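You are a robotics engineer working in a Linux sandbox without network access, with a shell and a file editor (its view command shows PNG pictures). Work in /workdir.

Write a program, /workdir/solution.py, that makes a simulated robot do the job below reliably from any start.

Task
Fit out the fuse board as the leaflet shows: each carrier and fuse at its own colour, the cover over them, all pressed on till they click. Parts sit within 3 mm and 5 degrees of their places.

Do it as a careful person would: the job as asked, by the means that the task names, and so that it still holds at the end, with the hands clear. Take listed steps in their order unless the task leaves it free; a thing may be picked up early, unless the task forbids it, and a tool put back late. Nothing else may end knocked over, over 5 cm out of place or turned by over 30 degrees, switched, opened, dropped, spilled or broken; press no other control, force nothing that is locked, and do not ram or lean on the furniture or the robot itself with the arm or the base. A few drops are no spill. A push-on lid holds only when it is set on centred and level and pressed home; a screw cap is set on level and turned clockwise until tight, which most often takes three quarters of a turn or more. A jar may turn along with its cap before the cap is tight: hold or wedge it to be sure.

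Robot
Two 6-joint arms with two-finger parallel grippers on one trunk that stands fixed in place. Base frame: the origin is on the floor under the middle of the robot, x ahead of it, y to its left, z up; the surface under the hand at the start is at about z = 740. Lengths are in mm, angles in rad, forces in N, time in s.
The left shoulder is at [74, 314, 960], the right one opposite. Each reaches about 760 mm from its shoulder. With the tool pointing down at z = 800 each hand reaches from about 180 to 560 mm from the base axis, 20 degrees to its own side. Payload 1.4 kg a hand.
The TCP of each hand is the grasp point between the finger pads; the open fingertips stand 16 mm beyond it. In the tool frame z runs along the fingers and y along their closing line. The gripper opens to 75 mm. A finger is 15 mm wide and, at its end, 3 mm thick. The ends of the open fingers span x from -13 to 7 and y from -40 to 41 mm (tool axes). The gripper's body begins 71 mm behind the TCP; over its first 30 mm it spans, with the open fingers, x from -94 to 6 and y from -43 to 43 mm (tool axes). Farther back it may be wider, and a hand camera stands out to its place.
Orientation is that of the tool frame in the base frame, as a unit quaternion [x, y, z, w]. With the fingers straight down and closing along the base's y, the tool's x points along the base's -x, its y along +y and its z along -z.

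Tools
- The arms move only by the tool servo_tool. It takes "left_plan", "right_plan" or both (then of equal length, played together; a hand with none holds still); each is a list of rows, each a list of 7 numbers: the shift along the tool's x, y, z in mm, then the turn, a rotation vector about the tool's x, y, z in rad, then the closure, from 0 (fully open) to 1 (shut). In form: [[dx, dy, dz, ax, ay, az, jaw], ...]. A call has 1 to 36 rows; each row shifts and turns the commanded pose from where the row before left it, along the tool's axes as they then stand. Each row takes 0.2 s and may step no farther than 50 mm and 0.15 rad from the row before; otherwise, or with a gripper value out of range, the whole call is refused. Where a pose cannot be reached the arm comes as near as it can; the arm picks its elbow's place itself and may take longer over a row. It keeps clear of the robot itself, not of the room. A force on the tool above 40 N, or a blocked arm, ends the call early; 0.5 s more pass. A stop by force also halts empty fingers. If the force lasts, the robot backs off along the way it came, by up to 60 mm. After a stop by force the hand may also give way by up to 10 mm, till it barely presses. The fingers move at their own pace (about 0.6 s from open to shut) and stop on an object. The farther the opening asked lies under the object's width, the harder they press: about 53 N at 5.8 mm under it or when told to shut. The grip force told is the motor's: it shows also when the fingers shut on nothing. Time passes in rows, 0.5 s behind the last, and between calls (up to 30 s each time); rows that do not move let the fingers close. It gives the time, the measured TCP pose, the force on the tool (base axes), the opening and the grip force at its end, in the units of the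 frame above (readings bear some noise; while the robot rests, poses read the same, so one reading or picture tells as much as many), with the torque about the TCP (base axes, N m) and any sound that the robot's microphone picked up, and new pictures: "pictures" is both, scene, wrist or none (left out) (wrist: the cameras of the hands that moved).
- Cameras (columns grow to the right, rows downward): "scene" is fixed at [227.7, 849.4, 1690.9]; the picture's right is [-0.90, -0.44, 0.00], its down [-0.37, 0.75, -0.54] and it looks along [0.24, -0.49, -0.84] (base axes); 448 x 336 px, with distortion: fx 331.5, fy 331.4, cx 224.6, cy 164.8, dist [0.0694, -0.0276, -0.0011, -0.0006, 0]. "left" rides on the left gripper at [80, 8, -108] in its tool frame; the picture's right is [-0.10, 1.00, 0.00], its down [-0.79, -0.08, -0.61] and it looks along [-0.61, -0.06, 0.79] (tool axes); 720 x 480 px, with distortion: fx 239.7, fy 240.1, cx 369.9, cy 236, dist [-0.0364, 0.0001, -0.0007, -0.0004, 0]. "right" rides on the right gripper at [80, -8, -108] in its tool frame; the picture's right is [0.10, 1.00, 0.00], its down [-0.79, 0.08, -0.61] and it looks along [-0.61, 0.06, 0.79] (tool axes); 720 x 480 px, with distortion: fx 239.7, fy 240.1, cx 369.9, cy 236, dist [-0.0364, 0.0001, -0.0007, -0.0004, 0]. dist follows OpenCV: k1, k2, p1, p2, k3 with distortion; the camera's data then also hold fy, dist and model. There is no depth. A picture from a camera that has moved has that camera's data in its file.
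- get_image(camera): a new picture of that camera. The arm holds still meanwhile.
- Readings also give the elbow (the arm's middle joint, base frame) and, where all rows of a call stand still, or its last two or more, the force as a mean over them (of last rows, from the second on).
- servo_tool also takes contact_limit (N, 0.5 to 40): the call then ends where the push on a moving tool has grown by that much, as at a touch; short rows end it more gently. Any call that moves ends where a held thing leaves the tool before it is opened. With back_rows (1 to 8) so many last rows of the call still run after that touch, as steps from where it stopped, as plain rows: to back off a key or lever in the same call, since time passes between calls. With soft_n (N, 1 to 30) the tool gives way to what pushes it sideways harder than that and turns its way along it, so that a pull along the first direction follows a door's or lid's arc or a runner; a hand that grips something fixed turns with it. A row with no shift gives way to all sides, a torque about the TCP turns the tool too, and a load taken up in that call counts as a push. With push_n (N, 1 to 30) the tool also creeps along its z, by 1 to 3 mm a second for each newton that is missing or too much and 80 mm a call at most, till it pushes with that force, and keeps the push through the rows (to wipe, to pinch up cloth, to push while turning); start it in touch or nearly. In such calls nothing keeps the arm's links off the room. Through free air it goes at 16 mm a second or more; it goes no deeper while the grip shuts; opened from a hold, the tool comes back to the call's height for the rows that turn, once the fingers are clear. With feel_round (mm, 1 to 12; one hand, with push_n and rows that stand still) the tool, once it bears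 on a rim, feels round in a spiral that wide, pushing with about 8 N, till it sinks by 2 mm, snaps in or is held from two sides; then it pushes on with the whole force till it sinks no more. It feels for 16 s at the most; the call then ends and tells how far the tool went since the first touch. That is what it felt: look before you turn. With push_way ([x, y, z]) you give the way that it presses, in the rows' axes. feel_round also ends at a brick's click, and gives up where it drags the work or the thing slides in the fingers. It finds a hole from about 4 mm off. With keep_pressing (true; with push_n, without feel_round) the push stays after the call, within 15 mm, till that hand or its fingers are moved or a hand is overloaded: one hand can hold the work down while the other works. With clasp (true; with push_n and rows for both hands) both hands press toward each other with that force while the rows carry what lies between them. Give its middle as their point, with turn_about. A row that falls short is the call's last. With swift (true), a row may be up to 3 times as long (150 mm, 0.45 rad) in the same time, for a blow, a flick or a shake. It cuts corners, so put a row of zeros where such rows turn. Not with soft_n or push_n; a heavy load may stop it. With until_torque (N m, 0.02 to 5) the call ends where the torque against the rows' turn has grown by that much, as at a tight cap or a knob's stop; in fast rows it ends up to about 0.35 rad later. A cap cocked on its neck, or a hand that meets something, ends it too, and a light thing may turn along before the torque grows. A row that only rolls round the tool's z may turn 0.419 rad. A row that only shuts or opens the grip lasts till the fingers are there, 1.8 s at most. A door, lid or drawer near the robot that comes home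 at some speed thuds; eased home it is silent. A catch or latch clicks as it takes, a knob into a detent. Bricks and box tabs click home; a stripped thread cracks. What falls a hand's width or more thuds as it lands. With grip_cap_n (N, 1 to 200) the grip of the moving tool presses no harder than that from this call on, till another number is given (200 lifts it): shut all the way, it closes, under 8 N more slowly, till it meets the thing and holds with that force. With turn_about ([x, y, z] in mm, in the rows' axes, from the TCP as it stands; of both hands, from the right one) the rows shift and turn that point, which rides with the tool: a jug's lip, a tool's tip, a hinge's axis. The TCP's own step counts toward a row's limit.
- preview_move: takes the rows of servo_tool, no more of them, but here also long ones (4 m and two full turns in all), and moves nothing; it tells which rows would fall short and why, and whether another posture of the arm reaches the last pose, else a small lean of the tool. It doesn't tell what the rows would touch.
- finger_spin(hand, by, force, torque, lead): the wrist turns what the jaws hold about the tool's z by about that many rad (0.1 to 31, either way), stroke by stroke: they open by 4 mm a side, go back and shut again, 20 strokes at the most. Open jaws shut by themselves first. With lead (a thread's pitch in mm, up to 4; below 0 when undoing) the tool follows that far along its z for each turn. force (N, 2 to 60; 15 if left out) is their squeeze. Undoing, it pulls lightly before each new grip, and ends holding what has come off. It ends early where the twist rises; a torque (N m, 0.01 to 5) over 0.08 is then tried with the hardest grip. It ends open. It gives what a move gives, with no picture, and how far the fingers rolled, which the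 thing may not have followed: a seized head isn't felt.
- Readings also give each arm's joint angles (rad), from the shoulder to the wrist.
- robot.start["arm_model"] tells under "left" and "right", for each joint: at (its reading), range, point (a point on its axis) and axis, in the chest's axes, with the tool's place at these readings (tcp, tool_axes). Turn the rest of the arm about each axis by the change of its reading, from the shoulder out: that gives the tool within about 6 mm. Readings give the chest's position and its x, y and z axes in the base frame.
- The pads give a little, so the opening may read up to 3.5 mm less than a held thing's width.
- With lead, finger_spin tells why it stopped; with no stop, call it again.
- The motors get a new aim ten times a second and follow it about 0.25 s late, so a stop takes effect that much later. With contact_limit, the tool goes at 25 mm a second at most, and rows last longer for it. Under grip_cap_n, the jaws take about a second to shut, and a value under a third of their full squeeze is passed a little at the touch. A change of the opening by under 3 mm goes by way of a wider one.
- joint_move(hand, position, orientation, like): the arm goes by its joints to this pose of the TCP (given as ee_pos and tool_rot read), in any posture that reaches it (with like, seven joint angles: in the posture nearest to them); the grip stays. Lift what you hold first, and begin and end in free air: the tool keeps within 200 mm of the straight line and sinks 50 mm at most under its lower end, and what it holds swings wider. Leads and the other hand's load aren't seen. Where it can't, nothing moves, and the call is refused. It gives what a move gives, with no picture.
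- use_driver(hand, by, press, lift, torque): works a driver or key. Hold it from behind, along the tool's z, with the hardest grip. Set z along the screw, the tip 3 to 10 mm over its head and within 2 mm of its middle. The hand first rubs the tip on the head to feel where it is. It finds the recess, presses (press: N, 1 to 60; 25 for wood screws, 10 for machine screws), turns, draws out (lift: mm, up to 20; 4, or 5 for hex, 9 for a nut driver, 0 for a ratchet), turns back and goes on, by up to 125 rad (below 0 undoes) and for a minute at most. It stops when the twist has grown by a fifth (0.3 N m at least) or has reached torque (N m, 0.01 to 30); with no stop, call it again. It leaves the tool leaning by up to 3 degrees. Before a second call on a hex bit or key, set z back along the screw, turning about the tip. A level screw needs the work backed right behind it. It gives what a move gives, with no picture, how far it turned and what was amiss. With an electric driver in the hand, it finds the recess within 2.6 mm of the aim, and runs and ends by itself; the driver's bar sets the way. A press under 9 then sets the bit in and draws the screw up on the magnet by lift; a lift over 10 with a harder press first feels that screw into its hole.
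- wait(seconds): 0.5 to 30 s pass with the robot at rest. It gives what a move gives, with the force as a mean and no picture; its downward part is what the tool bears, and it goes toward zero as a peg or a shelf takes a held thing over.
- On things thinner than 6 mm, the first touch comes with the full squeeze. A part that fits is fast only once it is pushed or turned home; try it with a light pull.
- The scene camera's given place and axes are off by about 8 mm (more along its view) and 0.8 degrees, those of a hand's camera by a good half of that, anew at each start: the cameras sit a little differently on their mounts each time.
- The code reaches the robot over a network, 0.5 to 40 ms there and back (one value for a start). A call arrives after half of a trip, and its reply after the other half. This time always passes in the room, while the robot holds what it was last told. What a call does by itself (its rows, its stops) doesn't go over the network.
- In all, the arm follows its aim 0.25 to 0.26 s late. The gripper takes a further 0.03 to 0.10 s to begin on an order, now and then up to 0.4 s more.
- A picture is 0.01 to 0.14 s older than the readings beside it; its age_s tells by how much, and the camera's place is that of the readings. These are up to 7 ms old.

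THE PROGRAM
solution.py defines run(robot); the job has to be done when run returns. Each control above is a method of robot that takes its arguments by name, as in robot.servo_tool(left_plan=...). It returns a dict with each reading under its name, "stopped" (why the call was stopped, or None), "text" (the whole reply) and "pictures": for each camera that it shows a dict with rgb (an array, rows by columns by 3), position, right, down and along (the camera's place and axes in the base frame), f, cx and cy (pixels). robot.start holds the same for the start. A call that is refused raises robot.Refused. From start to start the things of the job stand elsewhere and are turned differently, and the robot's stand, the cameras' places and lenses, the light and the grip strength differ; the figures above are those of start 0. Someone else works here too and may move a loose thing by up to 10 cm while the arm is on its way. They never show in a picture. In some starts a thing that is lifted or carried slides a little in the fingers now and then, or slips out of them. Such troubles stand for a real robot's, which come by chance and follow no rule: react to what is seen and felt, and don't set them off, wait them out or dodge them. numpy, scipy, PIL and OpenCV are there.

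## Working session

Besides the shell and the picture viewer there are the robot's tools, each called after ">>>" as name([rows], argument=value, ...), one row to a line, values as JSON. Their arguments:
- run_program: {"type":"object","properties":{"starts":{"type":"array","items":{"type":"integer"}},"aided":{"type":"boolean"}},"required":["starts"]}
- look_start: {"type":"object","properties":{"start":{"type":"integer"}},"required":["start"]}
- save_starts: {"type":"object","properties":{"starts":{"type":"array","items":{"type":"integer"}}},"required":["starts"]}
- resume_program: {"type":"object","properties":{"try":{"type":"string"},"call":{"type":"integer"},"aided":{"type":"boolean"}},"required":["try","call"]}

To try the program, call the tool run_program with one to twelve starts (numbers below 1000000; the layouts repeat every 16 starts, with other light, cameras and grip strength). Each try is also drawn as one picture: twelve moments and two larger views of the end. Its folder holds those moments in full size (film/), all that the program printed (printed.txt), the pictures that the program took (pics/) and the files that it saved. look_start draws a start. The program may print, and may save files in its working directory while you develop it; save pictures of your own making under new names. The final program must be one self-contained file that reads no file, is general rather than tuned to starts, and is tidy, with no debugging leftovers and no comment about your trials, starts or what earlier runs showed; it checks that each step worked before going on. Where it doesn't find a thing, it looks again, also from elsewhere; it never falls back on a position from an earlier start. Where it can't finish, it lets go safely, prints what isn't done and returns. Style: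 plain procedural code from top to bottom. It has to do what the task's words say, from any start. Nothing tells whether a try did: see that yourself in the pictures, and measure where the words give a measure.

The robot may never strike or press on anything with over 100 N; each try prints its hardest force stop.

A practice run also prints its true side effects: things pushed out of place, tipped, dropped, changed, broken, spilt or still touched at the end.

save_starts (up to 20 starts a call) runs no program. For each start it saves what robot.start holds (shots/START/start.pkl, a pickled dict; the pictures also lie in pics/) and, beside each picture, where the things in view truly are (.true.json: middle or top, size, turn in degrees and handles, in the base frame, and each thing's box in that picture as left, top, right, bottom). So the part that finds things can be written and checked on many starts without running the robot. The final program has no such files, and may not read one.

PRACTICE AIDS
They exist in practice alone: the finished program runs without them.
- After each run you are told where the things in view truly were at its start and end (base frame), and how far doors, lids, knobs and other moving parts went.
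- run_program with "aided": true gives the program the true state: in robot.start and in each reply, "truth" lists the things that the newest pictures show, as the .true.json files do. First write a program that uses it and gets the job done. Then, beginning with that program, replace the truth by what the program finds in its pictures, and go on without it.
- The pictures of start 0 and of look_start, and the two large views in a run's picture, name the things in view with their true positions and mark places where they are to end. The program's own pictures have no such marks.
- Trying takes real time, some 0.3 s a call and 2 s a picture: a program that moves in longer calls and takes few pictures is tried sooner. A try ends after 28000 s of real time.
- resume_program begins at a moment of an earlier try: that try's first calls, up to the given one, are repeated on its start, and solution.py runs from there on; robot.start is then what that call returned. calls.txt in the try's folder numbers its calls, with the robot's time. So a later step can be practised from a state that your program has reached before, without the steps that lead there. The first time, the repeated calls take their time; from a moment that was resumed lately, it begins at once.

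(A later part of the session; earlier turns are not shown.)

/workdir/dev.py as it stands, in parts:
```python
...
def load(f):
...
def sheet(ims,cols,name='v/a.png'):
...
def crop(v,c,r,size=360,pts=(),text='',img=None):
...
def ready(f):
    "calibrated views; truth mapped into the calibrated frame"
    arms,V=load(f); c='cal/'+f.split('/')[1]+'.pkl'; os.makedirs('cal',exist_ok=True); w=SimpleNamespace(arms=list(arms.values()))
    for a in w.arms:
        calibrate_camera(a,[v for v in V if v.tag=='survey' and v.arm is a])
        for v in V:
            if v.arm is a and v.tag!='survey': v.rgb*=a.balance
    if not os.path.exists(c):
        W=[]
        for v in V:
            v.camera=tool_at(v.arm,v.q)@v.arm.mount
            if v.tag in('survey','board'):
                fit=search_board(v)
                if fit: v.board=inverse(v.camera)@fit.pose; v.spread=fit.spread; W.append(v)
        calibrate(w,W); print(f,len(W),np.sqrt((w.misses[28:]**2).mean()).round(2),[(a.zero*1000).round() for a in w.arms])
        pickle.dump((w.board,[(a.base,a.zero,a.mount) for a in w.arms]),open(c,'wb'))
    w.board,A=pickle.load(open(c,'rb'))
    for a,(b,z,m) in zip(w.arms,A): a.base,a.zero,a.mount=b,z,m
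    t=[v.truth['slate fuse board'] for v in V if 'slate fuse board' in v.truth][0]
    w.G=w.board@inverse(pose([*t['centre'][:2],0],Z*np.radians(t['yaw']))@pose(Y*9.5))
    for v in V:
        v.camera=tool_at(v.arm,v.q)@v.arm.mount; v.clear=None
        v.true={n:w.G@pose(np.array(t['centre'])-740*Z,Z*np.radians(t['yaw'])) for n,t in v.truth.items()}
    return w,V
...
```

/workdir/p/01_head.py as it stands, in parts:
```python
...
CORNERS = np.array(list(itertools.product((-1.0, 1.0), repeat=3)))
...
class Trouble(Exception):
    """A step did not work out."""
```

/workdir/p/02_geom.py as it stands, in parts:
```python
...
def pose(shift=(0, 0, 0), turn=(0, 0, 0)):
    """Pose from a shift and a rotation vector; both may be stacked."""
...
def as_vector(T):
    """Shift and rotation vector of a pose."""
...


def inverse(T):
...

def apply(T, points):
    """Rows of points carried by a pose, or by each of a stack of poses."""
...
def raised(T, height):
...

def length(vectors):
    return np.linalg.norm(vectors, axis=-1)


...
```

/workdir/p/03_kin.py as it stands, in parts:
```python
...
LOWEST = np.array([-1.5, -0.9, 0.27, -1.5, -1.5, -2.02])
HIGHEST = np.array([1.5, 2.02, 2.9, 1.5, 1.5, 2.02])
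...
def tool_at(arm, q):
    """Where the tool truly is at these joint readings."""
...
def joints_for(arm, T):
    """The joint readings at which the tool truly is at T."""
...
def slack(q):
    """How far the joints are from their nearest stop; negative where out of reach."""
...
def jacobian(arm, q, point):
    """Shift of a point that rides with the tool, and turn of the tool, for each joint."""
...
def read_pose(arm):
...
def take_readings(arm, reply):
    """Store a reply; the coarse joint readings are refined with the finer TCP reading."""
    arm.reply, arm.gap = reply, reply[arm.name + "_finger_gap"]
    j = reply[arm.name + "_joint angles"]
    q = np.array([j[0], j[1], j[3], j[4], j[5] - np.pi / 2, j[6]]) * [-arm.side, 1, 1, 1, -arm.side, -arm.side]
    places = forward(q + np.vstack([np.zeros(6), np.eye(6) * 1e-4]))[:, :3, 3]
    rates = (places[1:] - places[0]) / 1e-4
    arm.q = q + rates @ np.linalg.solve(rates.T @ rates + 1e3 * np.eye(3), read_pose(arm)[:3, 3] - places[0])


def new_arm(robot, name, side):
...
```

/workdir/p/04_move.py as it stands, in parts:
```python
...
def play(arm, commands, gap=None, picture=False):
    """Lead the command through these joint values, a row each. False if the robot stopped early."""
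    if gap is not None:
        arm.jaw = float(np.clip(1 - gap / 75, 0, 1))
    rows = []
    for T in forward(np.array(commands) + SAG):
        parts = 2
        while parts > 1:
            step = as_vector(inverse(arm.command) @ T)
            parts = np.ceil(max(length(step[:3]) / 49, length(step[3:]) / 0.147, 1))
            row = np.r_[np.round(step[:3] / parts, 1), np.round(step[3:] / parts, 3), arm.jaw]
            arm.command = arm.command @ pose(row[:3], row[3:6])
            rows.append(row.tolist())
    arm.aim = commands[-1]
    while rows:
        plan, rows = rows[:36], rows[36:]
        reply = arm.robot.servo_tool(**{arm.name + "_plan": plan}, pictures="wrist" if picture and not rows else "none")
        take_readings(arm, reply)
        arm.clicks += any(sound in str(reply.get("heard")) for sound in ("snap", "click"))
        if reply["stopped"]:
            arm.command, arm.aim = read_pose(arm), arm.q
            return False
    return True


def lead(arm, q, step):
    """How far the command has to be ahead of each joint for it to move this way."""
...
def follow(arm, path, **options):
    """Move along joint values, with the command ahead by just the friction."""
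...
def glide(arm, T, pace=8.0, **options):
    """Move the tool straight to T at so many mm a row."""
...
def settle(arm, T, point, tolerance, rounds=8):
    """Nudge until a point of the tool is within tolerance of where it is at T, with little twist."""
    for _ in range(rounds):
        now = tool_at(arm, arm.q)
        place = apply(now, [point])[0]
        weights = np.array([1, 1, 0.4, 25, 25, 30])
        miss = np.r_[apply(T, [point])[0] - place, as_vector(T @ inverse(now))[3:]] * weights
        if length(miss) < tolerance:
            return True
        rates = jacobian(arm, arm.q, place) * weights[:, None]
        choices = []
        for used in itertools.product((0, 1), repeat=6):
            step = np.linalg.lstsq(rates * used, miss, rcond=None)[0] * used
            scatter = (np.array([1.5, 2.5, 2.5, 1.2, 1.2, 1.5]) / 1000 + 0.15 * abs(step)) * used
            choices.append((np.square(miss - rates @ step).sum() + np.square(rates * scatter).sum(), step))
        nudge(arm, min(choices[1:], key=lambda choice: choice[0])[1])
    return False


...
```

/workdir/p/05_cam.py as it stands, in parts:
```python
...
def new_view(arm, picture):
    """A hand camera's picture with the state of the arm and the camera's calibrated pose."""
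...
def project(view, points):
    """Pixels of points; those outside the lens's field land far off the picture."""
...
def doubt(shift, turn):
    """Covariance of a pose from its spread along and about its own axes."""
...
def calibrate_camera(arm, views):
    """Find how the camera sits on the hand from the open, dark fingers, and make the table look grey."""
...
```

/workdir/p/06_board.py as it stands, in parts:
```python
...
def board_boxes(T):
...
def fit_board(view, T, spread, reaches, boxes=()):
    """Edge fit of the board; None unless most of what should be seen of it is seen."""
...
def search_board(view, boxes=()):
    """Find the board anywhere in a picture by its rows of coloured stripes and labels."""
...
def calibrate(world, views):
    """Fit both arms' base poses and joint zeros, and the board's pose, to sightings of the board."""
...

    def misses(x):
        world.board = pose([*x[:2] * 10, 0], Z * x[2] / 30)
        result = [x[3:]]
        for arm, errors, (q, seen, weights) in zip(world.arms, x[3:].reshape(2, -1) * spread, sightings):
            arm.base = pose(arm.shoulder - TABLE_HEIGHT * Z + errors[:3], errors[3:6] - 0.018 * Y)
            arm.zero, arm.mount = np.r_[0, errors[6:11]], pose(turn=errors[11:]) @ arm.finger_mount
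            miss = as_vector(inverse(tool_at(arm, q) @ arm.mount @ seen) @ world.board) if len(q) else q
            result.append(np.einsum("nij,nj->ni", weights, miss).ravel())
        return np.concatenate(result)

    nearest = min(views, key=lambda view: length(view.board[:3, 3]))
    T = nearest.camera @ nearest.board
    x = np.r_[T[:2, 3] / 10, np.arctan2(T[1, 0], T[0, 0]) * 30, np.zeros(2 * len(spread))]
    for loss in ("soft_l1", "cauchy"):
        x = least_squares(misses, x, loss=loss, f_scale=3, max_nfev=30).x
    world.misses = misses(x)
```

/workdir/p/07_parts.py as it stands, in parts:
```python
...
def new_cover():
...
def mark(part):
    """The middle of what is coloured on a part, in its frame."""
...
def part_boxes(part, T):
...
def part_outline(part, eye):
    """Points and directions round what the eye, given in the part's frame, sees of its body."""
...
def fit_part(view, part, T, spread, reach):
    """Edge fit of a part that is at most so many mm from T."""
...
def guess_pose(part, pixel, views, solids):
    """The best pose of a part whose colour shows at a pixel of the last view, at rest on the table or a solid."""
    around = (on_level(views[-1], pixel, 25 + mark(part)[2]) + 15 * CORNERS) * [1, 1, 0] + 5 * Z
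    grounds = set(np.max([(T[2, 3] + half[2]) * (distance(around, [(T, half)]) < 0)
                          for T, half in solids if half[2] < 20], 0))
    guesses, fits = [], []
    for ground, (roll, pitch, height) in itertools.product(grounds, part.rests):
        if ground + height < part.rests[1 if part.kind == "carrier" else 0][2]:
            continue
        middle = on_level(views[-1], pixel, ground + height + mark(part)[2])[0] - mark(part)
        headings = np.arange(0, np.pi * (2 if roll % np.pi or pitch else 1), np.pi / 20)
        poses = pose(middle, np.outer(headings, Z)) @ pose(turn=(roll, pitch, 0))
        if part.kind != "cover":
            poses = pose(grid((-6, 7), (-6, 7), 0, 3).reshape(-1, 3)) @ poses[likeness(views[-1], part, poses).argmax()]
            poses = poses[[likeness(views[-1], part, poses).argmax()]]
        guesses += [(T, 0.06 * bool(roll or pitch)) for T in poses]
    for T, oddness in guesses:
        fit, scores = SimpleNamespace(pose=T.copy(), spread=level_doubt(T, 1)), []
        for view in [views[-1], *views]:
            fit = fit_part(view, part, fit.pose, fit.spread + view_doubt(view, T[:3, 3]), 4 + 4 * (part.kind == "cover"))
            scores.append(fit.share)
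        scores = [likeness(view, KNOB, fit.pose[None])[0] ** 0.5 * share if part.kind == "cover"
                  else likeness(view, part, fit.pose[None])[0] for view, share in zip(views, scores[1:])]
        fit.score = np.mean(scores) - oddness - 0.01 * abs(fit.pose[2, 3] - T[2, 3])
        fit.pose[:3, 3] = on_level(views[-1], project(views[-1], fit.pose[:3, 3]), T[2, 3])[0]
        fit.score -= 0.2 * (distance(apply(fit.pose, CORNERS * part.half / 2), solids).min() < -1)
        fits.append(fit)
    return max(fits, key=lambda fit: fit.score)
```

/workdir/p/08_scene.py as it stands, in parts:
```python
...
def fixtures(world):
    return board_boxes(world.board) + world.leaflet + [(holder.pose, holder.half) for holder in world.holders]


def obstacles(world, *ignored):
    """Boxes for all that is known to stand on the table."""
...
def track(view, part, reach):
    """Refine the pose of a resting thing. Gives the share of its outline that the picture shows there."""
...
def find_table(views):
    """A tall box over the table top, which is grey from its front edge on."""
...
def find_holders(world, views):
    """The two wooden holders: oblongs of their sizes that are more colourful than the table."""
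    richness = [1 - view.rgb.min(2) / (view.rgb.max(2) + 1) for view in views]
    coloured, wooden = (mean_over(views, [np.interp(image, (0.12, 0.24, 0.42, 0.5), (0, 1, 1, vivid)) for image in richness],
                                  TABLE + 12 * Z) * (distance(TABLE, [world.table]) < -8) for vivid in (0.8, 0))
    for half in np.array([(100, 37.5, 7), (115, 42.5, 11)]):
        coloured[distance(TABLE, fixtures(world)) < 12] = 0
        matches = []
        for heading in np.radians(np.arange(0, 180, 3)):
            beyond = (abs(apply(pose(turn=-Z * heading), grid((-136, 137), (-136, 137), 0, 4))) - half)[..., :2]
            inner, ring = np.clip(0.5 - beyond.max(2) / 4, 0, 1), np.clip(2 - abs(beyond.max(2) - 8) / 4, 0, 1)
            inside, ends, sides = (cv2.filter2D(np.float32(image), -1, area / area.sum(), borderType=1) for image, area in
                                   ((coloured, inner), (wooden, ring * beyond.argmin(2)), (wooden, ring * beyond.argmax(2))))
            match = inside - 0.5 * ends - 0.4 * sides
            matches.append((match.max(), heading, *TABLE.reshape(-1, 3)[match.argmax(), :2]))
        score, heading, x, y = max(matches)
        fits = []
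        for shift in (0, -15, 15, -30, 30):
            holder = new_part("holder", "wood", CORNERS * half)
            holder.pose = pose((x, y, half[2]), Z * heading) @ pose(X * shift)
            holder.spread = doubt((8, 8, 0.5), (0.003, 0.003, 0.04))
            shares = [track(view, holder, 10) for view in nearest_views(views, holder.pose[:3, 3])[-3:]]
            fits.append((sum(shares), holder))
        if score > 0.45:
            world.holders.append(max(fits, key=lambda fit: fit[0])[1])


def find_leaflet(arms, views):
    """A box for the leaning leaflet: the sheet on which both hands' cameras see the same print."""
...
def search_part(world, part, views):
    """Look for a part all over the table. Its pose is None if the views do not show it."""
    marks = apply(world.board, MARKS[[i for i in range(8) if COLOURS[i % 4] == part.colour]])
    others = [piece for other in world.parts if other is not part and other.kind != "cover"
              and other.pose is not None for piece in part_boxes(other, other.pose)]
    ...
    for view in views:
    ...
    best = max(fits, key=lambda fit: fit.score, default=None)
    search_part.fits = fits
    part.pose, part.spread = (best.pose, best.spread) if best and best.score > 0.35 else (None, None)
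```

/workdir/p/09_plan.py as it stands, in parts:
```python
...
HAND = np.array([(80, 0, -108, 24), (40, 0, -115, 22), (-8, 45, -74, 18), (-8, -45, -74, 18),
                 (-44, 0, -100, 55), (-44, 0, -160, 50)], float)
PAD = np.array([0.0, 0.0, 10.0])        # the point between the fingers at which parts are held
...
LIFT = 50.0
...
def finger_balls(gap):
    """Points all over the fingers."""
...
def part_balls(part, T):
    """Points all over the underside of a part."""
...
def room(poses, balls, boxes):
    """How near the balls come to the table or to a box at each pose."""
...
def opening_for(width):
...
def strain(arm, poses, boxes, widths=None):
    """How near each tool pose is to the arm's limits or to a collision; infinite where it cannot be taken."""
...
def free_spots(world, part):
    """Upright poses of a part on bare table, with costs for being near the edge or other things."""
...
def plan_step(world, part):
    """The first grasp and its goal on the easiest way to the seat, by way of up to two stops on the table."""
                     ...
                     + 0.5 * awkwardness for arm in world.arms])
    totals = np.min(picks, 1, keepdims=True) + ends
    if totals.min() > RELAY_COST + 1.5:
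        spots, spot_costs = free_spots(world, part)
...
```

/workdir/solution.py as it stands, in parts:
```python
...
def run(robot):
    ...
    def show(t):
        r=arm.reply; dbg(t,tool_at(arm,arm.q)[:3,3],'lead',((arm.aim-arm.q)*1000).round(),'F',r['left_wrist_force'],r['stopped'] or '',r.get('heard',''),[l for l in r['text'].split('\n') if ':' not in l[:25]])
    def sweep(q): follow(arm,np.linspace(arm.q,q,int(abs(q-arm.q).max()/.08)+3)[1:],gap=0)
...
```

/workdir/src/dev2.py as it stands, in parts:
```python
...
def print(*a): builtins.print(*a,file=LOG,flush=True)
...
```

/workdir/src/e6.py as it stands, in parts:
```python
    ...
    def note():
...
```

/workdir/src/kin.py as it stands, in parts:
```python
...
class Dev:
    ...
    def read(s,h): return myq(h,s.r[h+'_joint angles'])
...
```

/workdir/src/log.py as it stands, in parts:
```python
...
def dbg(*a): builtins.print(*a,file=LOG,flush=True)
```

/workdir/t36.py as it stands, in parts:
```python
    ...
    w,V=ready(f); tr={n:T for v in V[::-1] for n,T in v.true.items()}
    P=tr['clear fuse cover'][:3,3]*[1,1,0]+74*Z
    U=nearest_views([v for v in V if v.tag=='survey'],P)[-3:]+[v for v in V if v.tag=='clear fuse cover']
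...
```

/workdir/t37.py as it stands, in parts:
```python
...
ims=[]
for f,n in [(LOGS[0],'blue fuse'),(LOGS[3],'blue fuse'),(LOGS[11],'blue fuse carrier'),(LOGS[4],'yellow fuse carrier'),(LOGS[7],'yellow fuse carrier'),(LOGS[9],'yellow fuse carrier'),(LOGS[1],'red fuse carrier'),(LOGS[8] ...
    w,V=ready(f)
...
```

```bash
cd /workdir; python3 - <<'E'
s=open('p/07_parts.py').read()
s=s.replace("guesses += [(T, 0.06 * bool(roll or pitch)) for T in poses]","guesses += [(T, 0.06 * sum([bool(roll or pitch), roll > 2, ground > 0 and height > 7])) for T in poses]")
open('p/07_parts.py','w').write(s)
s=open('p/08_scene.py').read()
s=s.replace('''            fits.append((sum(shares), holder))
''','''            holder.pose = levelled(holder.pose, half[2])
            fits.append((sum(shares), holder))
''')
open('p/08_scene.py','w').write(s)
s=open('p/02_geom.py').read()
s=s.replace('''def length(''','''def levelled(T, height):
    return pose([*T[:2, 3], height], Z * np.arctan2(T[1, 0], T[0, 0]))


def length(''')
open('p/02_geom.py','w').write(s)
s=open('p/09_plan.py').read()
s=s.replace('''    totals = np.min(picks, 1, keepdims=True) + ends
''','''    ends[..., (widths > 20) & (part.kind == "fuse")] = np.inf
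    totals = np.min(picks, 1, keepdims=True) + ends
''')
open('p/09_plan.py','w').write(s)
E
cat > p/10_look.py <<'E'

# ---------------------------------------------------------------- getting about and looking

TUCKED = np.array([0, -0.45, 1.75, 1.3, 0, 0])      # drawn in, with the camera overlooking the table
PARKING = {"left": 0.7, "right": -0.3}
OUTLOOKS = {"left": (0.9, 0.3, -0.2, -0.7), "right": (-0.1, 0.4, 0.9)}


def tucked(swing):
    return np.r_[swing, TUCKED[1:]]


def eased_path(arm, stops):
    """Joint values, a row each, through these stops, with a gentle start and end."""
    spans = np.maximum(abs(np.diff(stops, axis=0)).max(1) / 0.11,
                       length(np.diff(tool_at(arm, stops)[:, :3, 3], axis=0)) / 35)
    reached = np.r_[0, np.cumsum(spans + 1e-6)]
    steps = (1 - np.cos(np.linspace(0, np.pi, int(1.5 * reached[-1]) + 4)[1:])) / 2 * reached[-1]
    return np.stack([np.interp(steps, reached, joint) for joint in stops.T], 1)


def travel(world, arm, goal, gap=None):
    """Go to these joints, drawing the arm in on the way as far as it takes to clear everything."""
    for other in world.arms:
        if other is not arm and not other.parked:
            park(world, other)
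    arm.parked = False
    balls = np.vstack([HAND, finger_balls(max(arm.gap, gap or 0))] + ([part_balls(arm.load, arm.grip)] if arm.load else []))
    for share in (0, 0.05, 0.1, 0.2, 0.35, 0.6, 1):
        path = eased_path(arm, np.array([arm.q, *(q + share * (tucked(q[0]) - q) for q in (arm.q, goal)), goal]))
        free = room(tool_at(arm, path), balls, obstacles(world))
        if free.min() > min(20, free[0] - 2, free[-1] - 2):
            break
    if not follow(arm, path, gap=gap):
        raise Trouble("the arm was stopped on its way")


def park(world, arm):
    if not arm.parked:
        arm.parked = True
        travel(world, arm, tucked(PARKING[arm.name]))
        arm.parked = True


def look(arm):
    """A view from the hand camera, once the arm has come to rest."""
    for _ in range(5):
        before = arm.q
        play(arm, [arm.aim], picture=True)
        if abs(arm.q - before).max() < 0.0015:
            break
    return new_view(arm, arm.reply["pictures"][arm.name])


def look_at(world, arm, place, away, roll, lean=0.0):
    """A view with the fingers pointing at a place, as nearly as may be from so far away, so rolled and leant."""
    choices = np.array(list(itertools.product(away + np.arange(0, 400, 20), roll * np.array([1, 0.7, 0.4, 0]),
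                                              np.arange(0, 1.25, 0.1))))
    heading = np.arctan2(*(place - arm.base[:3, 3])[1::-1])
    poses = (pose(place, Z * heading) @ pose(turn=np.outer(np.pi - choices[:, 2], Y))
             @ pose(np.outer(choices[:, 0], -Z), np.outer(choices[:, 1], Z)))
    q = joints_for(arm, poses)
    usable = (slack(q) > 0.03) & (q[:, 2] > 0.7) & (room(poses, np.r_[HAND, finger_balls(75)[::7]], obstacles(world)) > 30)
    costs = np.where(usable, abs(choices - [away, roll, lean]) @ [0.01, 1.5, 0.7], np.inf)
    travel(world, arm, q[costs.argmin()] if usable.any() else tucked(heading), None if arm.load else 75)
    return look(arm)


def look_around(world, offset=0.0):
    """Views of the whole table from both hands."""
    views = []
    for arm in world.arms:
        for swing in OUTLOOKS[arm.name]:
            travel(world, arm, tucked(swing) + offset * np.array([0.5, 1, -0.5, 0, 0, 1]), None if arm.load else 75)
            views.append(look(arm))
    return views


def board_sightings(views):
    """The views that show the board, each with the board's pose as its camera has it."""
    for view in views:
        fit = search_board(view)
        if fit:
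            view.board, view.spread = inverse(view.camera) @ fit.pose, fit.spread
            yield view


def get_bearings(world):
    """Calibrate the cameras and the arms, and find the table and all that is on it."""
    for arm in world.arms:
        follow(arm, eased_path(arm, np.array([arm.q, tucked(arm.q[0]), tucked(PARKING[arm.name])])), gap=75)
        arm.parked = True
    views = look_around(world)
    for arm in world.arms:
        calibrate_camera(arm, [view for view in views if view.arm is arm])
    sightings = list(board_sightings(views)) or list(board_sightings(look_around(world, 0.25)))
    if not sightings:
        raise Trouble("the board is not to be seen")
    for arm in [*world.arms[::-1], None]:
        calibrate(world, sightings)
        for view in views:
            view.camera = tool_at(view.arm, view.q) @ view.arm.mount
        world.table, world.leaflet = find_table(views), find_leaflet(world.arms, views)
        if arm:
            sightings += board_sightings([look_at(world, arm, world.board[:3, 3] + 30 * Z, *stance)
                                          for stance in ((170, 0, 0.6), (130, -1.2, 0.2), (120, 0, 0), (130, 1.2, 0.2))])
    find_things(world, views)


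def find_things(world, views):
    """Find the holders and all parts that are not yet seated."""
    world.holders = []
    find_holders(world, views)
    loose = [part for part in world.parts if not part.seated]
    for part in loose:
        part.pose = None
    for part in loose:
        search_part(world, part, views)


def move_board(world, T):
    """Note where the board stands now, with all that is seated on it."""
    if length(as_vector(inverse(world.board) @ levelled(T, 0)) * [1, 1, 1, 100, 100, 100]) > 6:
        world.board = levelled(T, 0)
    for part in world.parts:
        if part.seated:
            part.pose = world.board @ part.seat


def survey(world):
    """Look over the whole table afresh, from other places than last time."""
    world.surveys += 1
    views = look_around(world, 0.12 * (world.surveys % 3))
    fits = [search_board(view, seated_boxes(world)) for view in views]
    if any(fits):
        move_board(world, max(filter(None, fits), key=lambda fit: fit.hits).pose)
    find_things(world, views)


def seated_boxes(world):
    return [piece for part in world.parts if part.seated and part.kind != "cover" for piece in part_boxes(part, part.pose)]


def inspect(world, part):
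    """Find a part's pose from two close views."""
    if part.pose is None:
        raise Trouble("it is not to be seen")
    place = apply(part.pose, [mark(part)])[0]
    arm = min(world.arms, key=lambda arm: length(place - arm.base[:3, 3]) + 100 * arm.parked)
    rolls = sorted((-0.8, 0.8), key=lambda roll: abs(roll - arm.q[5]))
    search_part(world, part, [look_at(world, arm, place, 100, roll) for roll in rolls])
    if part.pose is None:
        raise Trouble("it is no longer where it was")

E
cat > p/11_act.py <<'E'

# ---------------------------------------------------------------- handling the parts

# Heights above its seat at which a part is lined up on its way down, and at which it first touches.
STAGES = {"carrier": (38, 19), "fuse": (32, 12), "cover": (70, 40, 23)}
FIRST_TOUCH = {"carrier": 14.0, "fuse": 7.0, "cover": 18.0}


def touch_down(arm, depth):
    """Lower the hand by the shoulder alone, softly, till it rests on something at most so far below."""
    rate = jacobian(arm, arm.q, apply(tool_at(arm, arm.q), [PAD])[0])[2, 1]
    step = np.eye(6)[1] * depth / -rate
    play(arm, [arm.q + lead(arm, arm.q, step) + share * step for share in (0, 0.25, 0.5, 0.75, 1, 1)])


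def press(arm, force, **options):
    """Press straight down with the robot's own force control, then take the force off again."""
    rows = [[0, 0, 0, 0, 0, 0, arm.jaw]] * 30
    way = (tool_at(arm, arm.q)[:3, :3].T @ -Z).tolist()
    take_readings(arm, arm.robot.servo_tool(**{arm.name + "_plan": rows}, push_n=force, push_way=way, **options))
    note('press',arm)  #D
    arm.command, arm.aim = read_pose(arm), arm.q
    take_readings(arm, arm.robot.joint_move(hand=arm.name, position=list(arm.reply[arm.name + "_ee_pos"]),
                                            orientation=list(arm.reply[arm.name + "_tool_rot"]),
                                            like=list(arm.reply[arm.name + "_joint angles"])))
    note('resync',arm)  #D


def set_gap(arm, gap):
    play(arm, [arm.aim] * 5, gap=gap)


def rise(arm, height):
    """Lift the hand straight up, or along the shoulder's arc where that is out of reach."""
    goal = raised(tool_at(arm, arm.q), height)
    if slack(joints_for(arm, goal)) > -0.02:
        return glide(arm, goal, 5)
    return follow(arm, eased_path(arm, np.array([arm.q, arm.q - np.eye(6)[1] * height / 500])))


def check_grip(arm, view):
    """Find how the load sits between the fingers now."""
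    if arm.gap < arm.width - 5:
        arm.load.pose, arm.load = None, None
        raise Trouble("it slipped out of the fingers")
    tool, part = tool_at(arm, view.q), arm.load
    axes = np.kron(np.eye(2), arm.grip[:3, :3])
    fits = []
    for slip, reach in ((0.7, 3), (5, 9)):
        spread = axes.T @ doubt((slip, 0.7, slip), (0.01, 0.03 * slip, 0.02)) @ axes
        fits.append(fit_part(view, part, tool @ arm.grip, spread + doubt(0, Z * 0.03 * (part.kind == "cover")), reach))
    fit = fits[1] if fits[1].share > fits[0].share + 0.1 else fits[0]
    dbg('   grip shares',np.array([f.share for f in fits]),'change',as_vector(inverse(tool@arm.grip)@fit.pose)*DEG,'free',as_vector(inverse(tool@arm.grip)@fits[1].pose)*DEG)  #D
    if fit.share < 0.4:
        raise Trouble("it does not sit in the fingers as it should")
    arm.grip = inverse(tool) @ fit.pose


def pick_up(world, part, step):
    """Grasp a part, looking at it again on the way down, and lift it."""
    arm, grasp = step.arm, step.variant @ step.hold
    travel(world, arm, np.clip(joints_for(arm, raised(part.pose @ grasp, LIFT)), LOWEST, HIGHEST), opening_for(step.width))
    above = 22 if part.kind == "cover" else 15
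    for reach in (8, 4, 3, 3):
        if track(look(arm), part, reach) < 0.45:
            raise Trouble("it is no longer where it was")
        goal = raised(part.pose @ grasp, above)
        if reach == 8:
            glide(arm, goal)
        elif settle(arm, goal, PAD, 1.5, rounds=1):
            break
        settle(arm, goal, PAD, 1.0)
    glide(arm, part.pose @ grasp, 4)
    if part.kind == "fuse":
        touch_down(arm, 12)
    else:
        settle(arm, part.pose @ grasp, PAD, 1.2, rounds=3)
    miss = as_vector(inverse(part.pose @ grasp) @ tool_at(arm, arm.q))
    note('at grasp %s'%(miss*DEG),arm)  #D
    set_gap(arm, 0)
    note('shut',arm)  #D
    if not step.width - 4 < arm.gap < step.width + 2.5:
        raise Trouble("the fingers did not close on it squarely")
    arm.load, arm.width, arm.grip = part, step.width, inverse(step.hold @ pose(miss[:3] * [1, 0, 1], miss[3:] * Y))
    rise(arm, LIFT)
    check_grip(arm, look(arm))


def let_go(arm):
    """Open the fingers and take the hand up and away."""
    if arm.load:
        arm.load.pose, arm.load = tool_at(arm, arm.q) @ arm.grip, None
    play(arm, [arm.q] * 2)
    set_gap(arm, opening_for(arm.gap))
    rise(arm, LIFT)


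def set_down(world, arm, spot):
    """Stand the load on the table."""
    goal = spot @ inverse(arm.grip)
    travel(world, arm, reachable(arm, raised(goal, LIFT)))
    glide(arm, raised(goal, 6))
    settle(arm, raised(goal, 6), PAD, 2.0, rounds=2)
    touch_down(arm, 16)
    let_go(arm)


def reachable(arm, T):
    q = joints_for(arm, T)
    if slack(q) < -0.03:
        raise Trouble("a pose is out of reach")
    return q


def sight_seat(world, arm, seat):
    """The tool pose that seats the load, from one picture of both the load and the board."""
    view = look(arm)
    check_grip(arm, view)
    boxes = seated_boxes(world) + part_boxes(arm.load, tool_at(arm, arm.q) @ arm.grip)[arm.load.kind == "cover":]
    fit = (fit_board(view, world.board, doubt(4, 0.012), (10, 6, 4, 3, 2), [(T, half + 1) for T, half in boxes])
           or search_board(view, boxes))
    if not fit or length(fit.pose[:3, 3] - world.board[:3, 3]) > 15:
        raise Trouble("the board is no longer where it was")
    compare(world,arm,view,fit,seat)  #D
    return fit.pose @ seat @ inverse(arm.grip)


def seat_load(world, arm, seat):
    """Line the load up over its seat and press it on till it clicks."""
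    part = arm.load
    stages = STAGES[part.kind]
    travel(world, arm, reachable(arm, raised(world.board @ seat @ inverse(arm.grip), stages[0])))
    for height in stages[1:]:
        goal = sight_seat(world, arm, seat)
        glide(arm, raised(goal, height), 4)
    clicks = arm.clicks
    for _ in range(4):
        for _ in range(5):
            goal = raised(sight_seat(world, arm, seat), stages[-1])
            if settle(arm, goal, arm.grip[:3, 3], 0.7, rounds=1):
                break
            settle(arm, goal, arm.grip[:3, 3], 0.5)
        touch_down(arm, 12)
        sight_seat(world,arm,seat)  #D
        press(arm, 22, **({} if part.kind == "fuse" else {"feel_round": 4}))
        sight_seat(world,arm,seat)  #D
        if arm.clicks > clicks:
            let_go(arm)
            part.seated, part.pose = True, world.board @ part.seat
            return
        glide(arm, goal, 4)
    raise Trouble("it did not click home")

E
cat > p/12_run.py <<'E'

# ---------------------------------------------------------------- the job

def put_aside(world, arm):
    """Stand the load on the easiest free spot of the table."""
    spots, costs = free_spots(world, arm.load)
    costs += strain(arm, spots @ inverse(arm.grip), obstacles(world))
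    set_down(world, arm, spots[(costs + length(spots[:, :3, 3] - tool_at(arm, arm.q)[:3, 3]) / 500).argmin()])


def clear_hands(world):
    """After trouble: bring both hands up and empty."""
    for arm in world.arms:
        if arm.load:
            rise(arm, LIFT)
            put_aside(world, arm)
        elif not arm.parked:
            let_go(arm)


def fit_out(world, part):
    """Bring one part to its seat, looking afresh whenever something goes wrong."""
    for _ in range(8):
        try:
            inspect(world, part)
            step = plan_step(world, part)
            show_step(world,part,step)  #D
            pick_up(world, part, step)
            if step.seat is not None:
                return seat_load(world, step.arm, step.seat)
            set_down(world, step.arm, step.spot)
        except Trouble as trouble:
            print(f"{part.name}: {trouble}; looking again")
            on_trouble(world,part,trouble)  #D
            clear_hands(world)
            survey(world)
    raise Trouble(f"the {part.name} could not be seated")


def run(robot):
    world = SimpleNamespace(arms=[new_arm(robot, "left", 1), new_arm(robot, "right", -1)], board=None, leaflet=[],
                            holders=[], surveys=0, parts=[*map(new_carrier, range(4)), *map(new_fuse, range(4)), new_cover()])
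    try:
        world=restore(world,robot)  #D
        if world.board is None:  #D
            get_bearings(world)  #D
        #F get_bearings(world)
        for part in world.parts:
            if part.seated: continue  #D
            checkpoint(world,part)  #D
            fit_out(world, part)
    except (Trouble, robot.Refused) as trouble:
        print(f"Giving up: {trouble}. Not seated:", ", ".join(part.name for part in world.parts if not part.seated))
    for arm in world.arms:
        park(world, arm)
E
python3 - <<'E'
s=open('/workdir/p/08_scene.py').read()
s=s.replace('''    return board_boxes(world.board) + world.leaflet + [(holder.pose, holder.half) for holder in world.holders]''','''    board = [] if world.board is None else board_boxes(world.board)
    return board + world.leaflet + [(holder.pose, holder.half) for holder in world.holders]''')
s=s.replace("    search_part.fits = fits\n","    search_part.fits = fits  #D\n")
open('/workdir/p/08_scene.py','w').write(s)
s=open('/workdir/p/06_board.py').read()
s=s.replace("    world.misses = misses(x)\n","    misses(x)\n    world.misses = misses(x)  #D\n")
open('/workdir/p/06_board.py','w').write(s)
s=open('/workdir/p/04_move.py').read()
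s=s.replace('''        arm.clicks += any(sound in str(reply.get("heard")) for sound in ("snap", "click"))
''','')
s=s.replace('''        weights = np.array([1, 1, 0.4, 25, 25, 30])
        miss = np.r_[apply(T, [point])[0] - place, as_vector(T @ inverse(now))[3:]] * weights
        if length(miss) < tolerance:
            return True
        rates = jacobian(arm, arm.q, place) * weights[:, None]
''','''        rates = jacobian(arm, arm.q, place)
        weights = np.diag([1, 1, 0.2, 25, 25, 30])
        weights[:2, 2] = -rates[:2, 1] / rates[2, 1]
        miss, rates = weights @ np.r_[apply(T, [point])[0] - place, as_vector(T @ inverse(now))[3:]], weights @ rates
        if length(miss) < tolerance:
            return True
''')
open('/workdir/p/04_move.py','w').write(s)
s=open('/workdir/p/03_kin.py').read()
s=s.replace('''    j = reply[arm.name + "_joint angles"]
''','''    arm.clicks += any(sound in str(reply.get("heard")) for sound in ("snap", "click"))
    j = reply[arm.name + "_joint angles"]
''')
open('/workdir/p/03_kin.py','w').write(s)
E
ls runs/013*; head -5 runs/013*/calls.txt | cut -c1-200
```

```text
calls.txt
dev.txt
film
film.png
log.pkl
pics
printed.txt
solution.py
1 2.5 s servo_tool
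2 4.5 s servo_tool
3 5.2 s servo_tool
4 6.0 s servo_tool
5 6.7 s servo_tool
```

```bash
cd /workdir; cat > src/debug.py <<'E'

import builtins,pickle,base64,time,copy,traceback,zlib
np.set_printoptions(suppress=True,precision=1,linewidth=220)
LOG=open('dev.txt','w'); DEG=np.array([1,1,1,57.3,57.3,57.3]); STATE=SimpleNamespace(calls=0,pics=0,views=[],world=None,t0=time.time(),done=0)
def dbg(*a): builtins.print('%d/%d'%(STATE.calls,STATE.pics),*a,file=LOG,flush=True)
def note(tag,arm):
    r=arm.reply; dbg(tag,'pad',apply(tool_at(arm,arm.q),[PAD])[0],'F',r[arm.name+'_wrist_force'],'gap',arm.gap,r['stopped'] or '',r.get('heard') or '',[l[:230] for l in r['text'].split('\n') if not l.startswith(('left_','right_','chest','time_s','heard'))] or '')
def tname(p): return 'clear fuse cover' if p.kind=='cover' else p.colour+(' fuse carrier' if p.kind=='carrier' else ' fuse')
def compare(world,arm,view,fit,seat):
    p=arm.load; S=fit.pose@levelled(seat,seat[2,3]); P=tool_at(arm,arm.q)@arm.grip
    e=np.r_[(inverse(S)@P)[:3,3],as_vector(inverse(fit.pose@seat)@P)[3:]]*DEG; t={t['name']:t for t in arm.reply.get('truth',[])}; s=''
    if tname(p) in t and 'slate fuse board' in t:
        b=t['slate fuse board']; B=pose([*b['centre'][:2],740],Z*np.radians(b['yaw']))@pose(Y*9.5)@levelled(seat,seat[2,3]); x=t[tname(p)]
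        s='true %s yaw %.0f tilt %s'%(apply(inverse(B),[x['centre']])[0]-13*Z*(p.kind=='cover'),(x['yaw']-b['yaw']+90)%180-90,x['tilt'])
    dbg('  off seat',e,s,'board %d %.2f'%(fit.hits,fit.share),fit.pose[:3,3]-world.board[:3,3])
def show_step(world,p,st):
    v=as_vector(st.variant if st.variant[0,0]>0 else st.variant@HALF_TURNS[1])[3:]
    dbg('==',p.name,as_vector(p.pose)[:3],'tilt %.0f'%np.degrees(np.arccos(p.pose[2,2])),'score',sorted([round(float(f.score),2) for f in search_part.fits])[::-1][:2],st.arm.name,'lean %.0f width %.0f x %.0f cost %.1f'%(np.degrees(np.arcsin(-st.hold[2,0])),st.width,apply(st.hold,[PAD])[0,0],st.cost),v if length(v)>.01 else '','seat roll %.0f'%np.degrees(np.arccos(st.seat[2,2])) if st.seat is not None else st.spot[:3,3])
def on_trouble(world,p,t):
    dbg('!!',p.name,t,[a.reply['stopped'] for a in world.arms]); STATE.troubles=getattr(STATE,'troubles',0)+1
    if STATE.troubles>MAX_TROUBLE: raise KeyboardInterrupt
def plain(world):
    w=copy.copy(world); w.parts=[SimpleNamespace(pose=p.pose,spread=p.spread,seated=p.seated) for p in world.parts]
    w.holders=[SimpleNamespace(pose=h.pose,half=h.half) for h in world.holders]
    w.arms=[SimpleNamespace(**{**vars(a),'robot':None,'reply':None,'load':None if a.load is None else [p is a.load for p in world.parts].index(True)}) for a in world.arms]
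    return copy.deepcopy(w)
def revive(w,robot=None):
    parts=[*map(new_carrier,range(4)),*map(new_fuse,range(4)),new_cover()]
    for p,s in zip(parts,w.parts): vars(p).update(vars(s))
    w.parts=parts
    for a in w.arms:
        a.robot=robot; a.load=None if a.load is None else parts[a.load]
        if robot: a.reply=robot.start
    return w
def checkpoint(world,part):
    pickle.dump(plain(world),open('ck%d.pkl'%STATE.calls,'wb')); dbg('#### checkpoint',part.name,'real %.0f cpu %.0f'%(time.time()-STATE.t0,time.process_time()))
    STATE.done+=1
    if STATE.done>MAX_PARTS: raise KeyboardInterrupt
def restore(world,robot):
    if RESUME: world=revive(pickle.loads(zlib.decompress(base64.b64decode(RESUME))),robot); STATE.calls=RESUME_CALL
    STATE.world=world
    return world
_new_view=new_view
def new_view(arm,picture):
    v=_new_view(arm,picture); x=SimpleNamespace(**{**vars(v),'rgb':None,'arm':arm.name}); x.pic=STATE.pics; x.call=STATE.calls
    x.where=[f.name for f in traceback.extract_stack()][-3]; x.truth=arm.reply.get('truth'); x.world=plain(STATE.world); STATE.views.append(x); return v
class Counted:
    def __init__(s,r): s.r=r; s.start=r.start; s.Refused=r.Refused
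    def __getattr__(s,n):
        def f(**kw):
            r=getattr(s.r,n)(**kw); STATE.calls+=1; STATE.pics+=bool(r.get('pictures'))
            if r.get('stopped') or r.get('heard'): dbg('   >>',n,(r.get('stopped') or '')[:150],r.get('heard') or '')
            return r
        return f
_run=run
def run(robot):
    try: _run(Counted(robot))
    except KeyboardInterrupt: pass
    except Exception: dbg(traceback.format_exc()); builtins.print(traceback.format_exc()[-400:])
    finally: pickle.dump(STATE.views,open('views.pkl','wb')); dbg('end real %.0f cpu %.0f'%(time.time()-STATE.t0,time.process_time()))
E
cat > build.py <<'E'
import sys,glob,re,base64,zlib
o=dict(a.split('=') for a in sys.argv[1:] if '=' in a)
s=''.join(open(f).read() for f in sorted(glob.glob('/workdir/p/*.py')))
if 'final' in sys.argv:
    s=''.join(l.replace('#F ','') for l in s.splitlines(True) if not l.rstrip().endswith('#D'))
    s=re.sub(r'\n+(# -{20})',r'\n\n\n\1',s)
else:
    s+=open('/workdir/src/debug.py').read()+'\nMAX_PARTS=%s; MAX_TROUBLE=%s; RESUME=None\n'%(o.get('parts',99),o.get('trouble',6))
    if 'ck' in o: s+='RESUME=%r; RESUME_CALL=%s\n'%(base64.b64encode(zlib.compress(open(o['ck'],'rb').read())),re.findall(r'ck(\d+)',o['ck'])[0])
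open('/workdir/solution.py','w').write(s); compile(s,'solution.py','exec'); print(len(s.splitlines()),'lines')
E
python3 build.py trouble=2
```

```text
1413 lines
```

>>> run_program(starts=[8,12], aided=true)

```text
start 8: the program ran to its end; ended at 473 s after 197 calls; force stops 0; side effects: none; picture: runs/025_start8/film.png
truly, at the start (base frame, mm): slate fuse board middle [477.0, 240.0, 758.0], turned -116.0 degrees; green fuse carrier middle [377.0, 486.0, 769.0], turned -97.0 degrees; green fuse middle [365.0, -5.0, 757.0], turned -90.0 degrees; yellow fuse carrier middle [516.0, 558.0, 761.0], turned -76.0 degrees; yellow fuse middle [262.0, -114.0, 747.0], turned 53.0 degrees; red fuse carrier middle [370.0, 426.0, 769.0], turned -97.0 degrees; red fuse middle [270.0, 145.0, 747.0], turned -102.0 degrees; blue fuse carrier middle [385.0, 545.0, 769.0], turned -97.0 degrees; blue fuse middle [275.0, 61.0, 747.0], turned 45.0 degrees; clear fuse cover middle [510.0, -34.0, 783.0], turned -72.0 degrees; fuse holder middle [365.0, -30.0, 747.0], turned -90.0 degrees; carrier holder middle [381.0, 515.0, 751.0], turned -97.0 degrees
truly, at the end (base frame, mm): slate fuse board middle [478.0, 240.0, 758.0], turned -116.0 degrees; green fuse carrier middle [567.0, 441.0, 753.0], turned -150.0 degrees; green fuse middle [365.0, -5.0, 757.0], turned -90.0 degrees; yellow fuse carrier middle [516.0, 558.0, 761.0], turned -76.0 degrees; yellow fuse middle [262.0, -114.0, 747.0], turned 53.0 degrees; red fuse carrier middle [370.0, 426.0, 769.0], turned -97.0 degrees; red fuse middle [270.0, 145.0, 747.0], turned -102.0 degrees; blue fuse carrier middle [385.0, 545.0, 769.0], turned -97.0 degrees; clear fuse cover middle [510.0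, -34.0, 783.0], turned -72.0 degrees; carrier holder middle [381.0, 515.0, 751.0], turned -97.0 degrees; leaflet middle [765.0, 321.0, 873.0], turned -94.0 degrees
green carrier: it did not click home; looking again
green carrier: the board is no longer where it was; looking again
green carrier: no grasp is within reach; looking again

start 12: the program ran to its end; ended at 674 s after 297 calls; force stops 0; side effects: none; picture: runs/025_start12/film.png
truly, at the start (base frame, mm): slate fuse board middle [519.0, 161.0, 758.0], turned 91.0 degrees; green fuse carrier middle [467.0, 395.0, 769.0], turned -94.0 degrees; green fuse middle [457.0, -141.0, 757.0], turned -101.0 degrees; yellow fuse carrier middle [492.0, 616.0, 761.0], turned 78.0 degrees; yellow fuse middle [353.0, -215.0, 747.0], turned -115.0 degrees; red fuse carrier middle [462.0, 336.0, 769.0], turned -94.0 degrees; red fuse middle [332.0, 46.0, 747.0], turned 73.0 degrees; blue fuse carrier middle [471.0, 455.0, 769.0], turned -94.0 degrees; blue fuse middle [448.0, -188.0, 757.0], turned -101.0 degrees; clear fuse cover middle [628.0, -102.0, 783.0], turned 76.0 degrees; fuse holder middle [453.0, -165.0, 747.0], turned -101.0 degrees; carrier holder middle [469.0, 425.0, 751.0], turned -94.0 degrees
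truly, at the end (base frame, mm): slate fuse board middle [519.0, 161.0, 758.0], turned 91.0 degrees; green fuse carrier middle [377.0, 237.0, 761.0], turned 177.0 degrees; green fuse middle [457.0, -141.0, 757.0], turned -101.0 degrees; yellow fuse carrier middle [492.0, 616.0, 761.0], turned 78.0 degrees; yellow fuse middle [353.0, -215.0, 747.0], turned -115.0 degrees; red fuse carrier middle [462.0, 336.0, 769.0], turned -94.0 degrees; red fuse middle [332.0, 46.0, 747.0], turned 73.0 degrees; blue fuse carrier middle [471.0, 455.0, 769.0], turned -94.0 degrees; blue fuse middle [448.0, -188.0, 757.0], turned -101.0 degrees; clear fuse cover middle [628.0, -102.0, 783.0], turned 76.0 degrees; carrier holder middle [469.0, 425.0, 751.0], turned -94.0 degrees; fuse holder middle [453.0, -165.0, 747.0], turned -101.0 degrees; leaflet middle [819.0, 132.0, 873.0], turned -94.0 degrees
green carrier: it did not click home; looking again
green carrier: it did not click home; looking again
green carrier: it is no longer where it was; looking again
```

```bash
cd /workdir; grep -v "grip shares" runs/025_start8/dev.txt | head -32 | cut -c1-330; grep "grip shares" runs/025_start8/dev.txt | head -8; tail -1 runs/025_start8/dev.txt; ls runs/025_start8/pics | head -3
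```

```text
36/17 #### checkpoint green carrier real 101 cpu 15
40/19 == green carrier [375.5 488.2  29. ] tilt 0 score [0.73] left lean 12 width 26 x 0 cost 0.6  seat roll 0
47/21 at grasp [-0.2  0.3 -0.3 -0.2  0.1  0.3] pad [376.6 488.7  31. ] F [-1.6, -1.8, 2.3] gap 44.0   ["left joints allow a turn about the tool's z of: [1.396, -2.793]"]
48/21 shut pad [376.5 488.4  31. ] F [-3.6, -1.2, 2.2] gap 25.2   ["left joints allow a turn about the tool's z of: [1.396, -2.793]"]
53/24   off seat [-1.1 -1.6 31.7 -0.3 -1.8  0.1] true [-1.6 -1.5 32.3] yaw 0 tilt 1 board 215 0.91 [0.1 0.4 0.2]
56/26   off seat [-2.5  1.  17.8 -0.   0.1  0.1] true [-2.9  1.2 19.3] yaw 0 tilt 2 board 209 0.96 [-0.2 -0.5 -0.2]
66/27   off seat [ 0.4 -1.5 17.7 -0.9 -0.8 -0.5] true [-0.7 -1.  19.3] yaw -1 tilt 2 board 211 0.95 [0.1 0.5 0.1]
68/28   off seat [-0.5  0.1 17.8 -0.3 -0.6 -0.1] true [-1.5  0.8 19.3] yaw 0 tilt 2 board 212 0.96 [-0.   0.1  0.4]
70/29   off seat [-1.8 -0.6 13.3 -0.6 -0.2 -0. ] true [-3.3 -0.1 14.3] yaw 0 tilt 3 board 207 0.95 [-0.6  0.5 -0.7]
71/29 press pad [517.1 312.   60.1] F [4.2, 0.4, 9.5] gap 25.2   ["left joints allow a turn about the tool's z of: [1.571, -2.618]", 'the left tool went since the first touch: [0.2, -0.4, -0.6]']
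72/29 resync pad [517.7 313.2  61.2] F [0.4, -0.4, 1.6] gap 25.2   
73/30   off seat [-0.9 -0.5 12.8  0.6 -1.8  0.3] true [-2.4  0.3 14.3] yaw 0 tilt 1 board 205 0.95 [-0.1  0.1 -0.1]
76/32   off seat [-2.4 -1.1 16.4 -0.4  0.2  0.1] true [-3.3 -0.1 18.3] yaw 0 tilt 3 board 209 0.96 [-0.3 -0.2 -0.1]
81/33   off seat [-0.2 -1.  16.7 -0.5 -0.3  0.2] true [-2.  -0.6 18.3] yaw 0 tilt 2 board 211 0.96 [-0.1  0.3  0.4]
85/34   off seat [-0.2  0.5 18.6  0.1 -0.4  0.2] true [-1.5  0.8 20.3] yaw 0 tilt 2 board 211 0.96 [-0.2  0.2  0.1]
87/35   off seat [-1.9 -0.4 13.1 -0.2  0.1  0.2] true [-3.3 -0.1 14.3] yaw 0 tilt 3 board 207 0.95 [-0.3  0.2 -0.8]
88/35 press pad [517.  312.8  60. ] F [3.2, 0.3, 10.2] gap 25.2   ["left joints allow a turn about the tool's z of: [1.571, -2.618]", 'the left tool went since the first touch: [0.2, -0.5, -0.6]']
89/35 resync pad [517.7 313.4  61.2] F [0.1, -0.5, 2.0] gap 25.2   
90/36   off seat [-0.9 -0.5 12.6  1.1 -1.7  0.5] true [-2.4  0.3 14.3] yaw 1 tilt 1 board 205 0.95 [-0.  0. -0.]
92/37   off seat [-1.8 -1.5 16.1 -0.1  0.  -0.5] true [-2.9 -1.  18.3] yaw 0 tilt 3 board 209 0.96 [-0.2  0.4  0.2]
101/38   off seat [-0.9 -0.4 17.3  0.2 -0.2 -0.3] true [-2.4  0.3 19.3] yaw 0 tilt 3 board 210 0.96 [0.3 0.2 0.1]
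103/39   off seat [-2.2 -1.  12.9 -0.   0.2 -0.4] true [-3.3 -0.1 15.3] yaw 0 tilt 3 board 207 0.96 [-0.5  0.3 -0.9]
104/39 press pad [516.3 312.3  60.2] F [2.8, 0.4, 9.9] gap 25.2   ["left joints allow a turn about the tool's z of: [1.571, -2.618]", 'the left tool went since the first touch: [0.2, -0.4, -0.6]']
105/39 resync pad [517.1 312.9  61.2] F [2.8, 0.4, 2.0] gap 25.2   
106/40   off seat [-1.3 -1.  12.4  1.1 -1.6  0. ] true [-2.9 -1.  14.3] yaw 0 tilt 1 board 205 0.95 [-0.1 -0.2 -0.2]
108/41   off seat [-0.8 -1.7 16.1 -0.  -0.1 -0.3] true [-2.9 -1.  18.3] yaw 0 tilt 3 board 210 0.96 [-0.2  1.1  0.2]
115/42   off seat [-0.1  0.3 18.8  0.5 -0.3 -0.3] true [-1.5  0.8 21.3] yaw 0 tilt 3 board 210 0.95 [-0.1  0.5  0.3]
118/44   off seat [-1.9 -0.7 12.7  0.1  0.4 -0.3] true [-3.3 -0.1 15.3] yaw 0 tilt 3 board 207 0.96 [-0.6  0.7 -0.7]
119/44 press pad [516.6 312.8  60. ] F [-0.2, 0.5, 8.6] gap 25.2   ["left joints allow a turn about the tool's z of: [1.571, -2.618]", 'the left tool went since the first touch: [0.1, -0.4, -0.7]']
120/44 resync pad [517.2 313.5  61.4] F [0.6, 0.7, 1.6] gap 25.2   
121/45   off seat [-1.1 -0.7 12.3  1.3 -1.6  0.3] true [-4.2 -0.5 14.3] yaw 1 tilt 2 board 207 0.96 [-0.  -0.1  0. ]
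122/45 !! green carrier it did not click home [None, None]
50/22    grip shares [0.8 0.8] change [ 0.5 -0.1  0.1  0.   0.1  0.1] free [ 1.9 -0.2 -1.1 -0.  -1.7  0.2]
53/24    grip shares [0.7 0.8] change [ 2.  -0.5 -1.6 -0.  -2.5  0.3] free [ 2.  -0.5 -1.6 -0.  -2.5  0.3]
56/26    grip shares [0.9 0.9] change [ 0.   0.1 -0.2  0.  -0.2 -0.2] free [ 1.1 -0.  -1.6  0.  -1.  -0.1]
66/27    grip shares [0.9 0.9] change [ 0.1 -0.1 -0.1 -0.  -0.1 -0. ] free [ 0.6 -0.1 -0.9 -0.   0.   0. ]
68/28    grip shares [0.9 0.9] change [ 0.1 -0.1 -0.1  0.  -0.1 -0.1] free [ 0.9 -0.1 -1.5  0.  -0.3 -0. ]
70/29    grip shares [0.9 0.9] change [ 0.1  0.  -0.1 -0.  -0.1  0. ] free [ 0.8 -0.  -1.3 -0.   0.2  0.1]
73/30    grip shares [0.9 0.9] change [ 0.1 -0.  -0.1  0.  -0.1 -0.1] free [ 0.4 -0.1 -0.7  0.   0.3 -0. ]
76/32    grip shares [0.9 0.9] change [ 0.  -0.1 -0.  -0.  -0.   0.1] free [ 0.6 -0.1 -1.3 -0.   0.7  0.1]
197/71 end real 452 cpu 36
000_left.json
000_left.png
000_right.json
```

```bash
cd /workdir; cat >> dev.py <<'E'
def dbg(*a): print(*a)
DEG=np.array([1,1,1,57.3,57.3,57.3])
def views_of(run):
    run=glob.glob('/workdir/runs/'+run)[0]; V=pickle.load(open(run+'/views.pkl','rb')); files=[f for f in sorted(glob.glob(run+'/pics/*.png')) if not os.path.basename(f).startswith('000')]
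    for v in V: v.file=files[v.pic-1]
    return {v.pic:v for v in V}
def open_view(v):
    if v.rgb is not None: return v
    w=v.world; parts=[*map(new_carrier,range(4)),*map(new_fuse,range(4)),new_cover()]
    for p,s in zip(parts,w.parts): vars(p).update(vars(s))
    w.parts=parts
    for a in w.arms: a.load=None if a.load is None else parts[a.load]
    v.arm=[a for a in w.arms if a.name==v.arm][0]; v.rgb=cv2.imread(v.file)[...,::-1]*v.arm.balance; v.true={t['name']:t for t in v.truth or []}
    return v
def outline_px(v,p,T): return project(v,apply(T,part_outline(p,(inverse(T)@v.camera)[:3,3])[0]))
E
cat > t39.py <<'E'
from dev import *
ims=[]
for r,i in (('025_start8',29),('025_start12',29)):
    V=views_of(r); v=open_view(V[min(V,key=lambda k:abs(k-i))]); a=v.arm; T=tool_at(a,v.q)@a.grip
    ims+=[crop(v,project(v,T[:3,3]),75,600,[outline_px(v,a.load,T),project(v,np.vstack([apply(m,CORNERS*h) for m,h in part_boxes(a.load,T)[1:]]))])]
sheet(ims,2)
E
python3 t39.py
```

```text
(no output)
```

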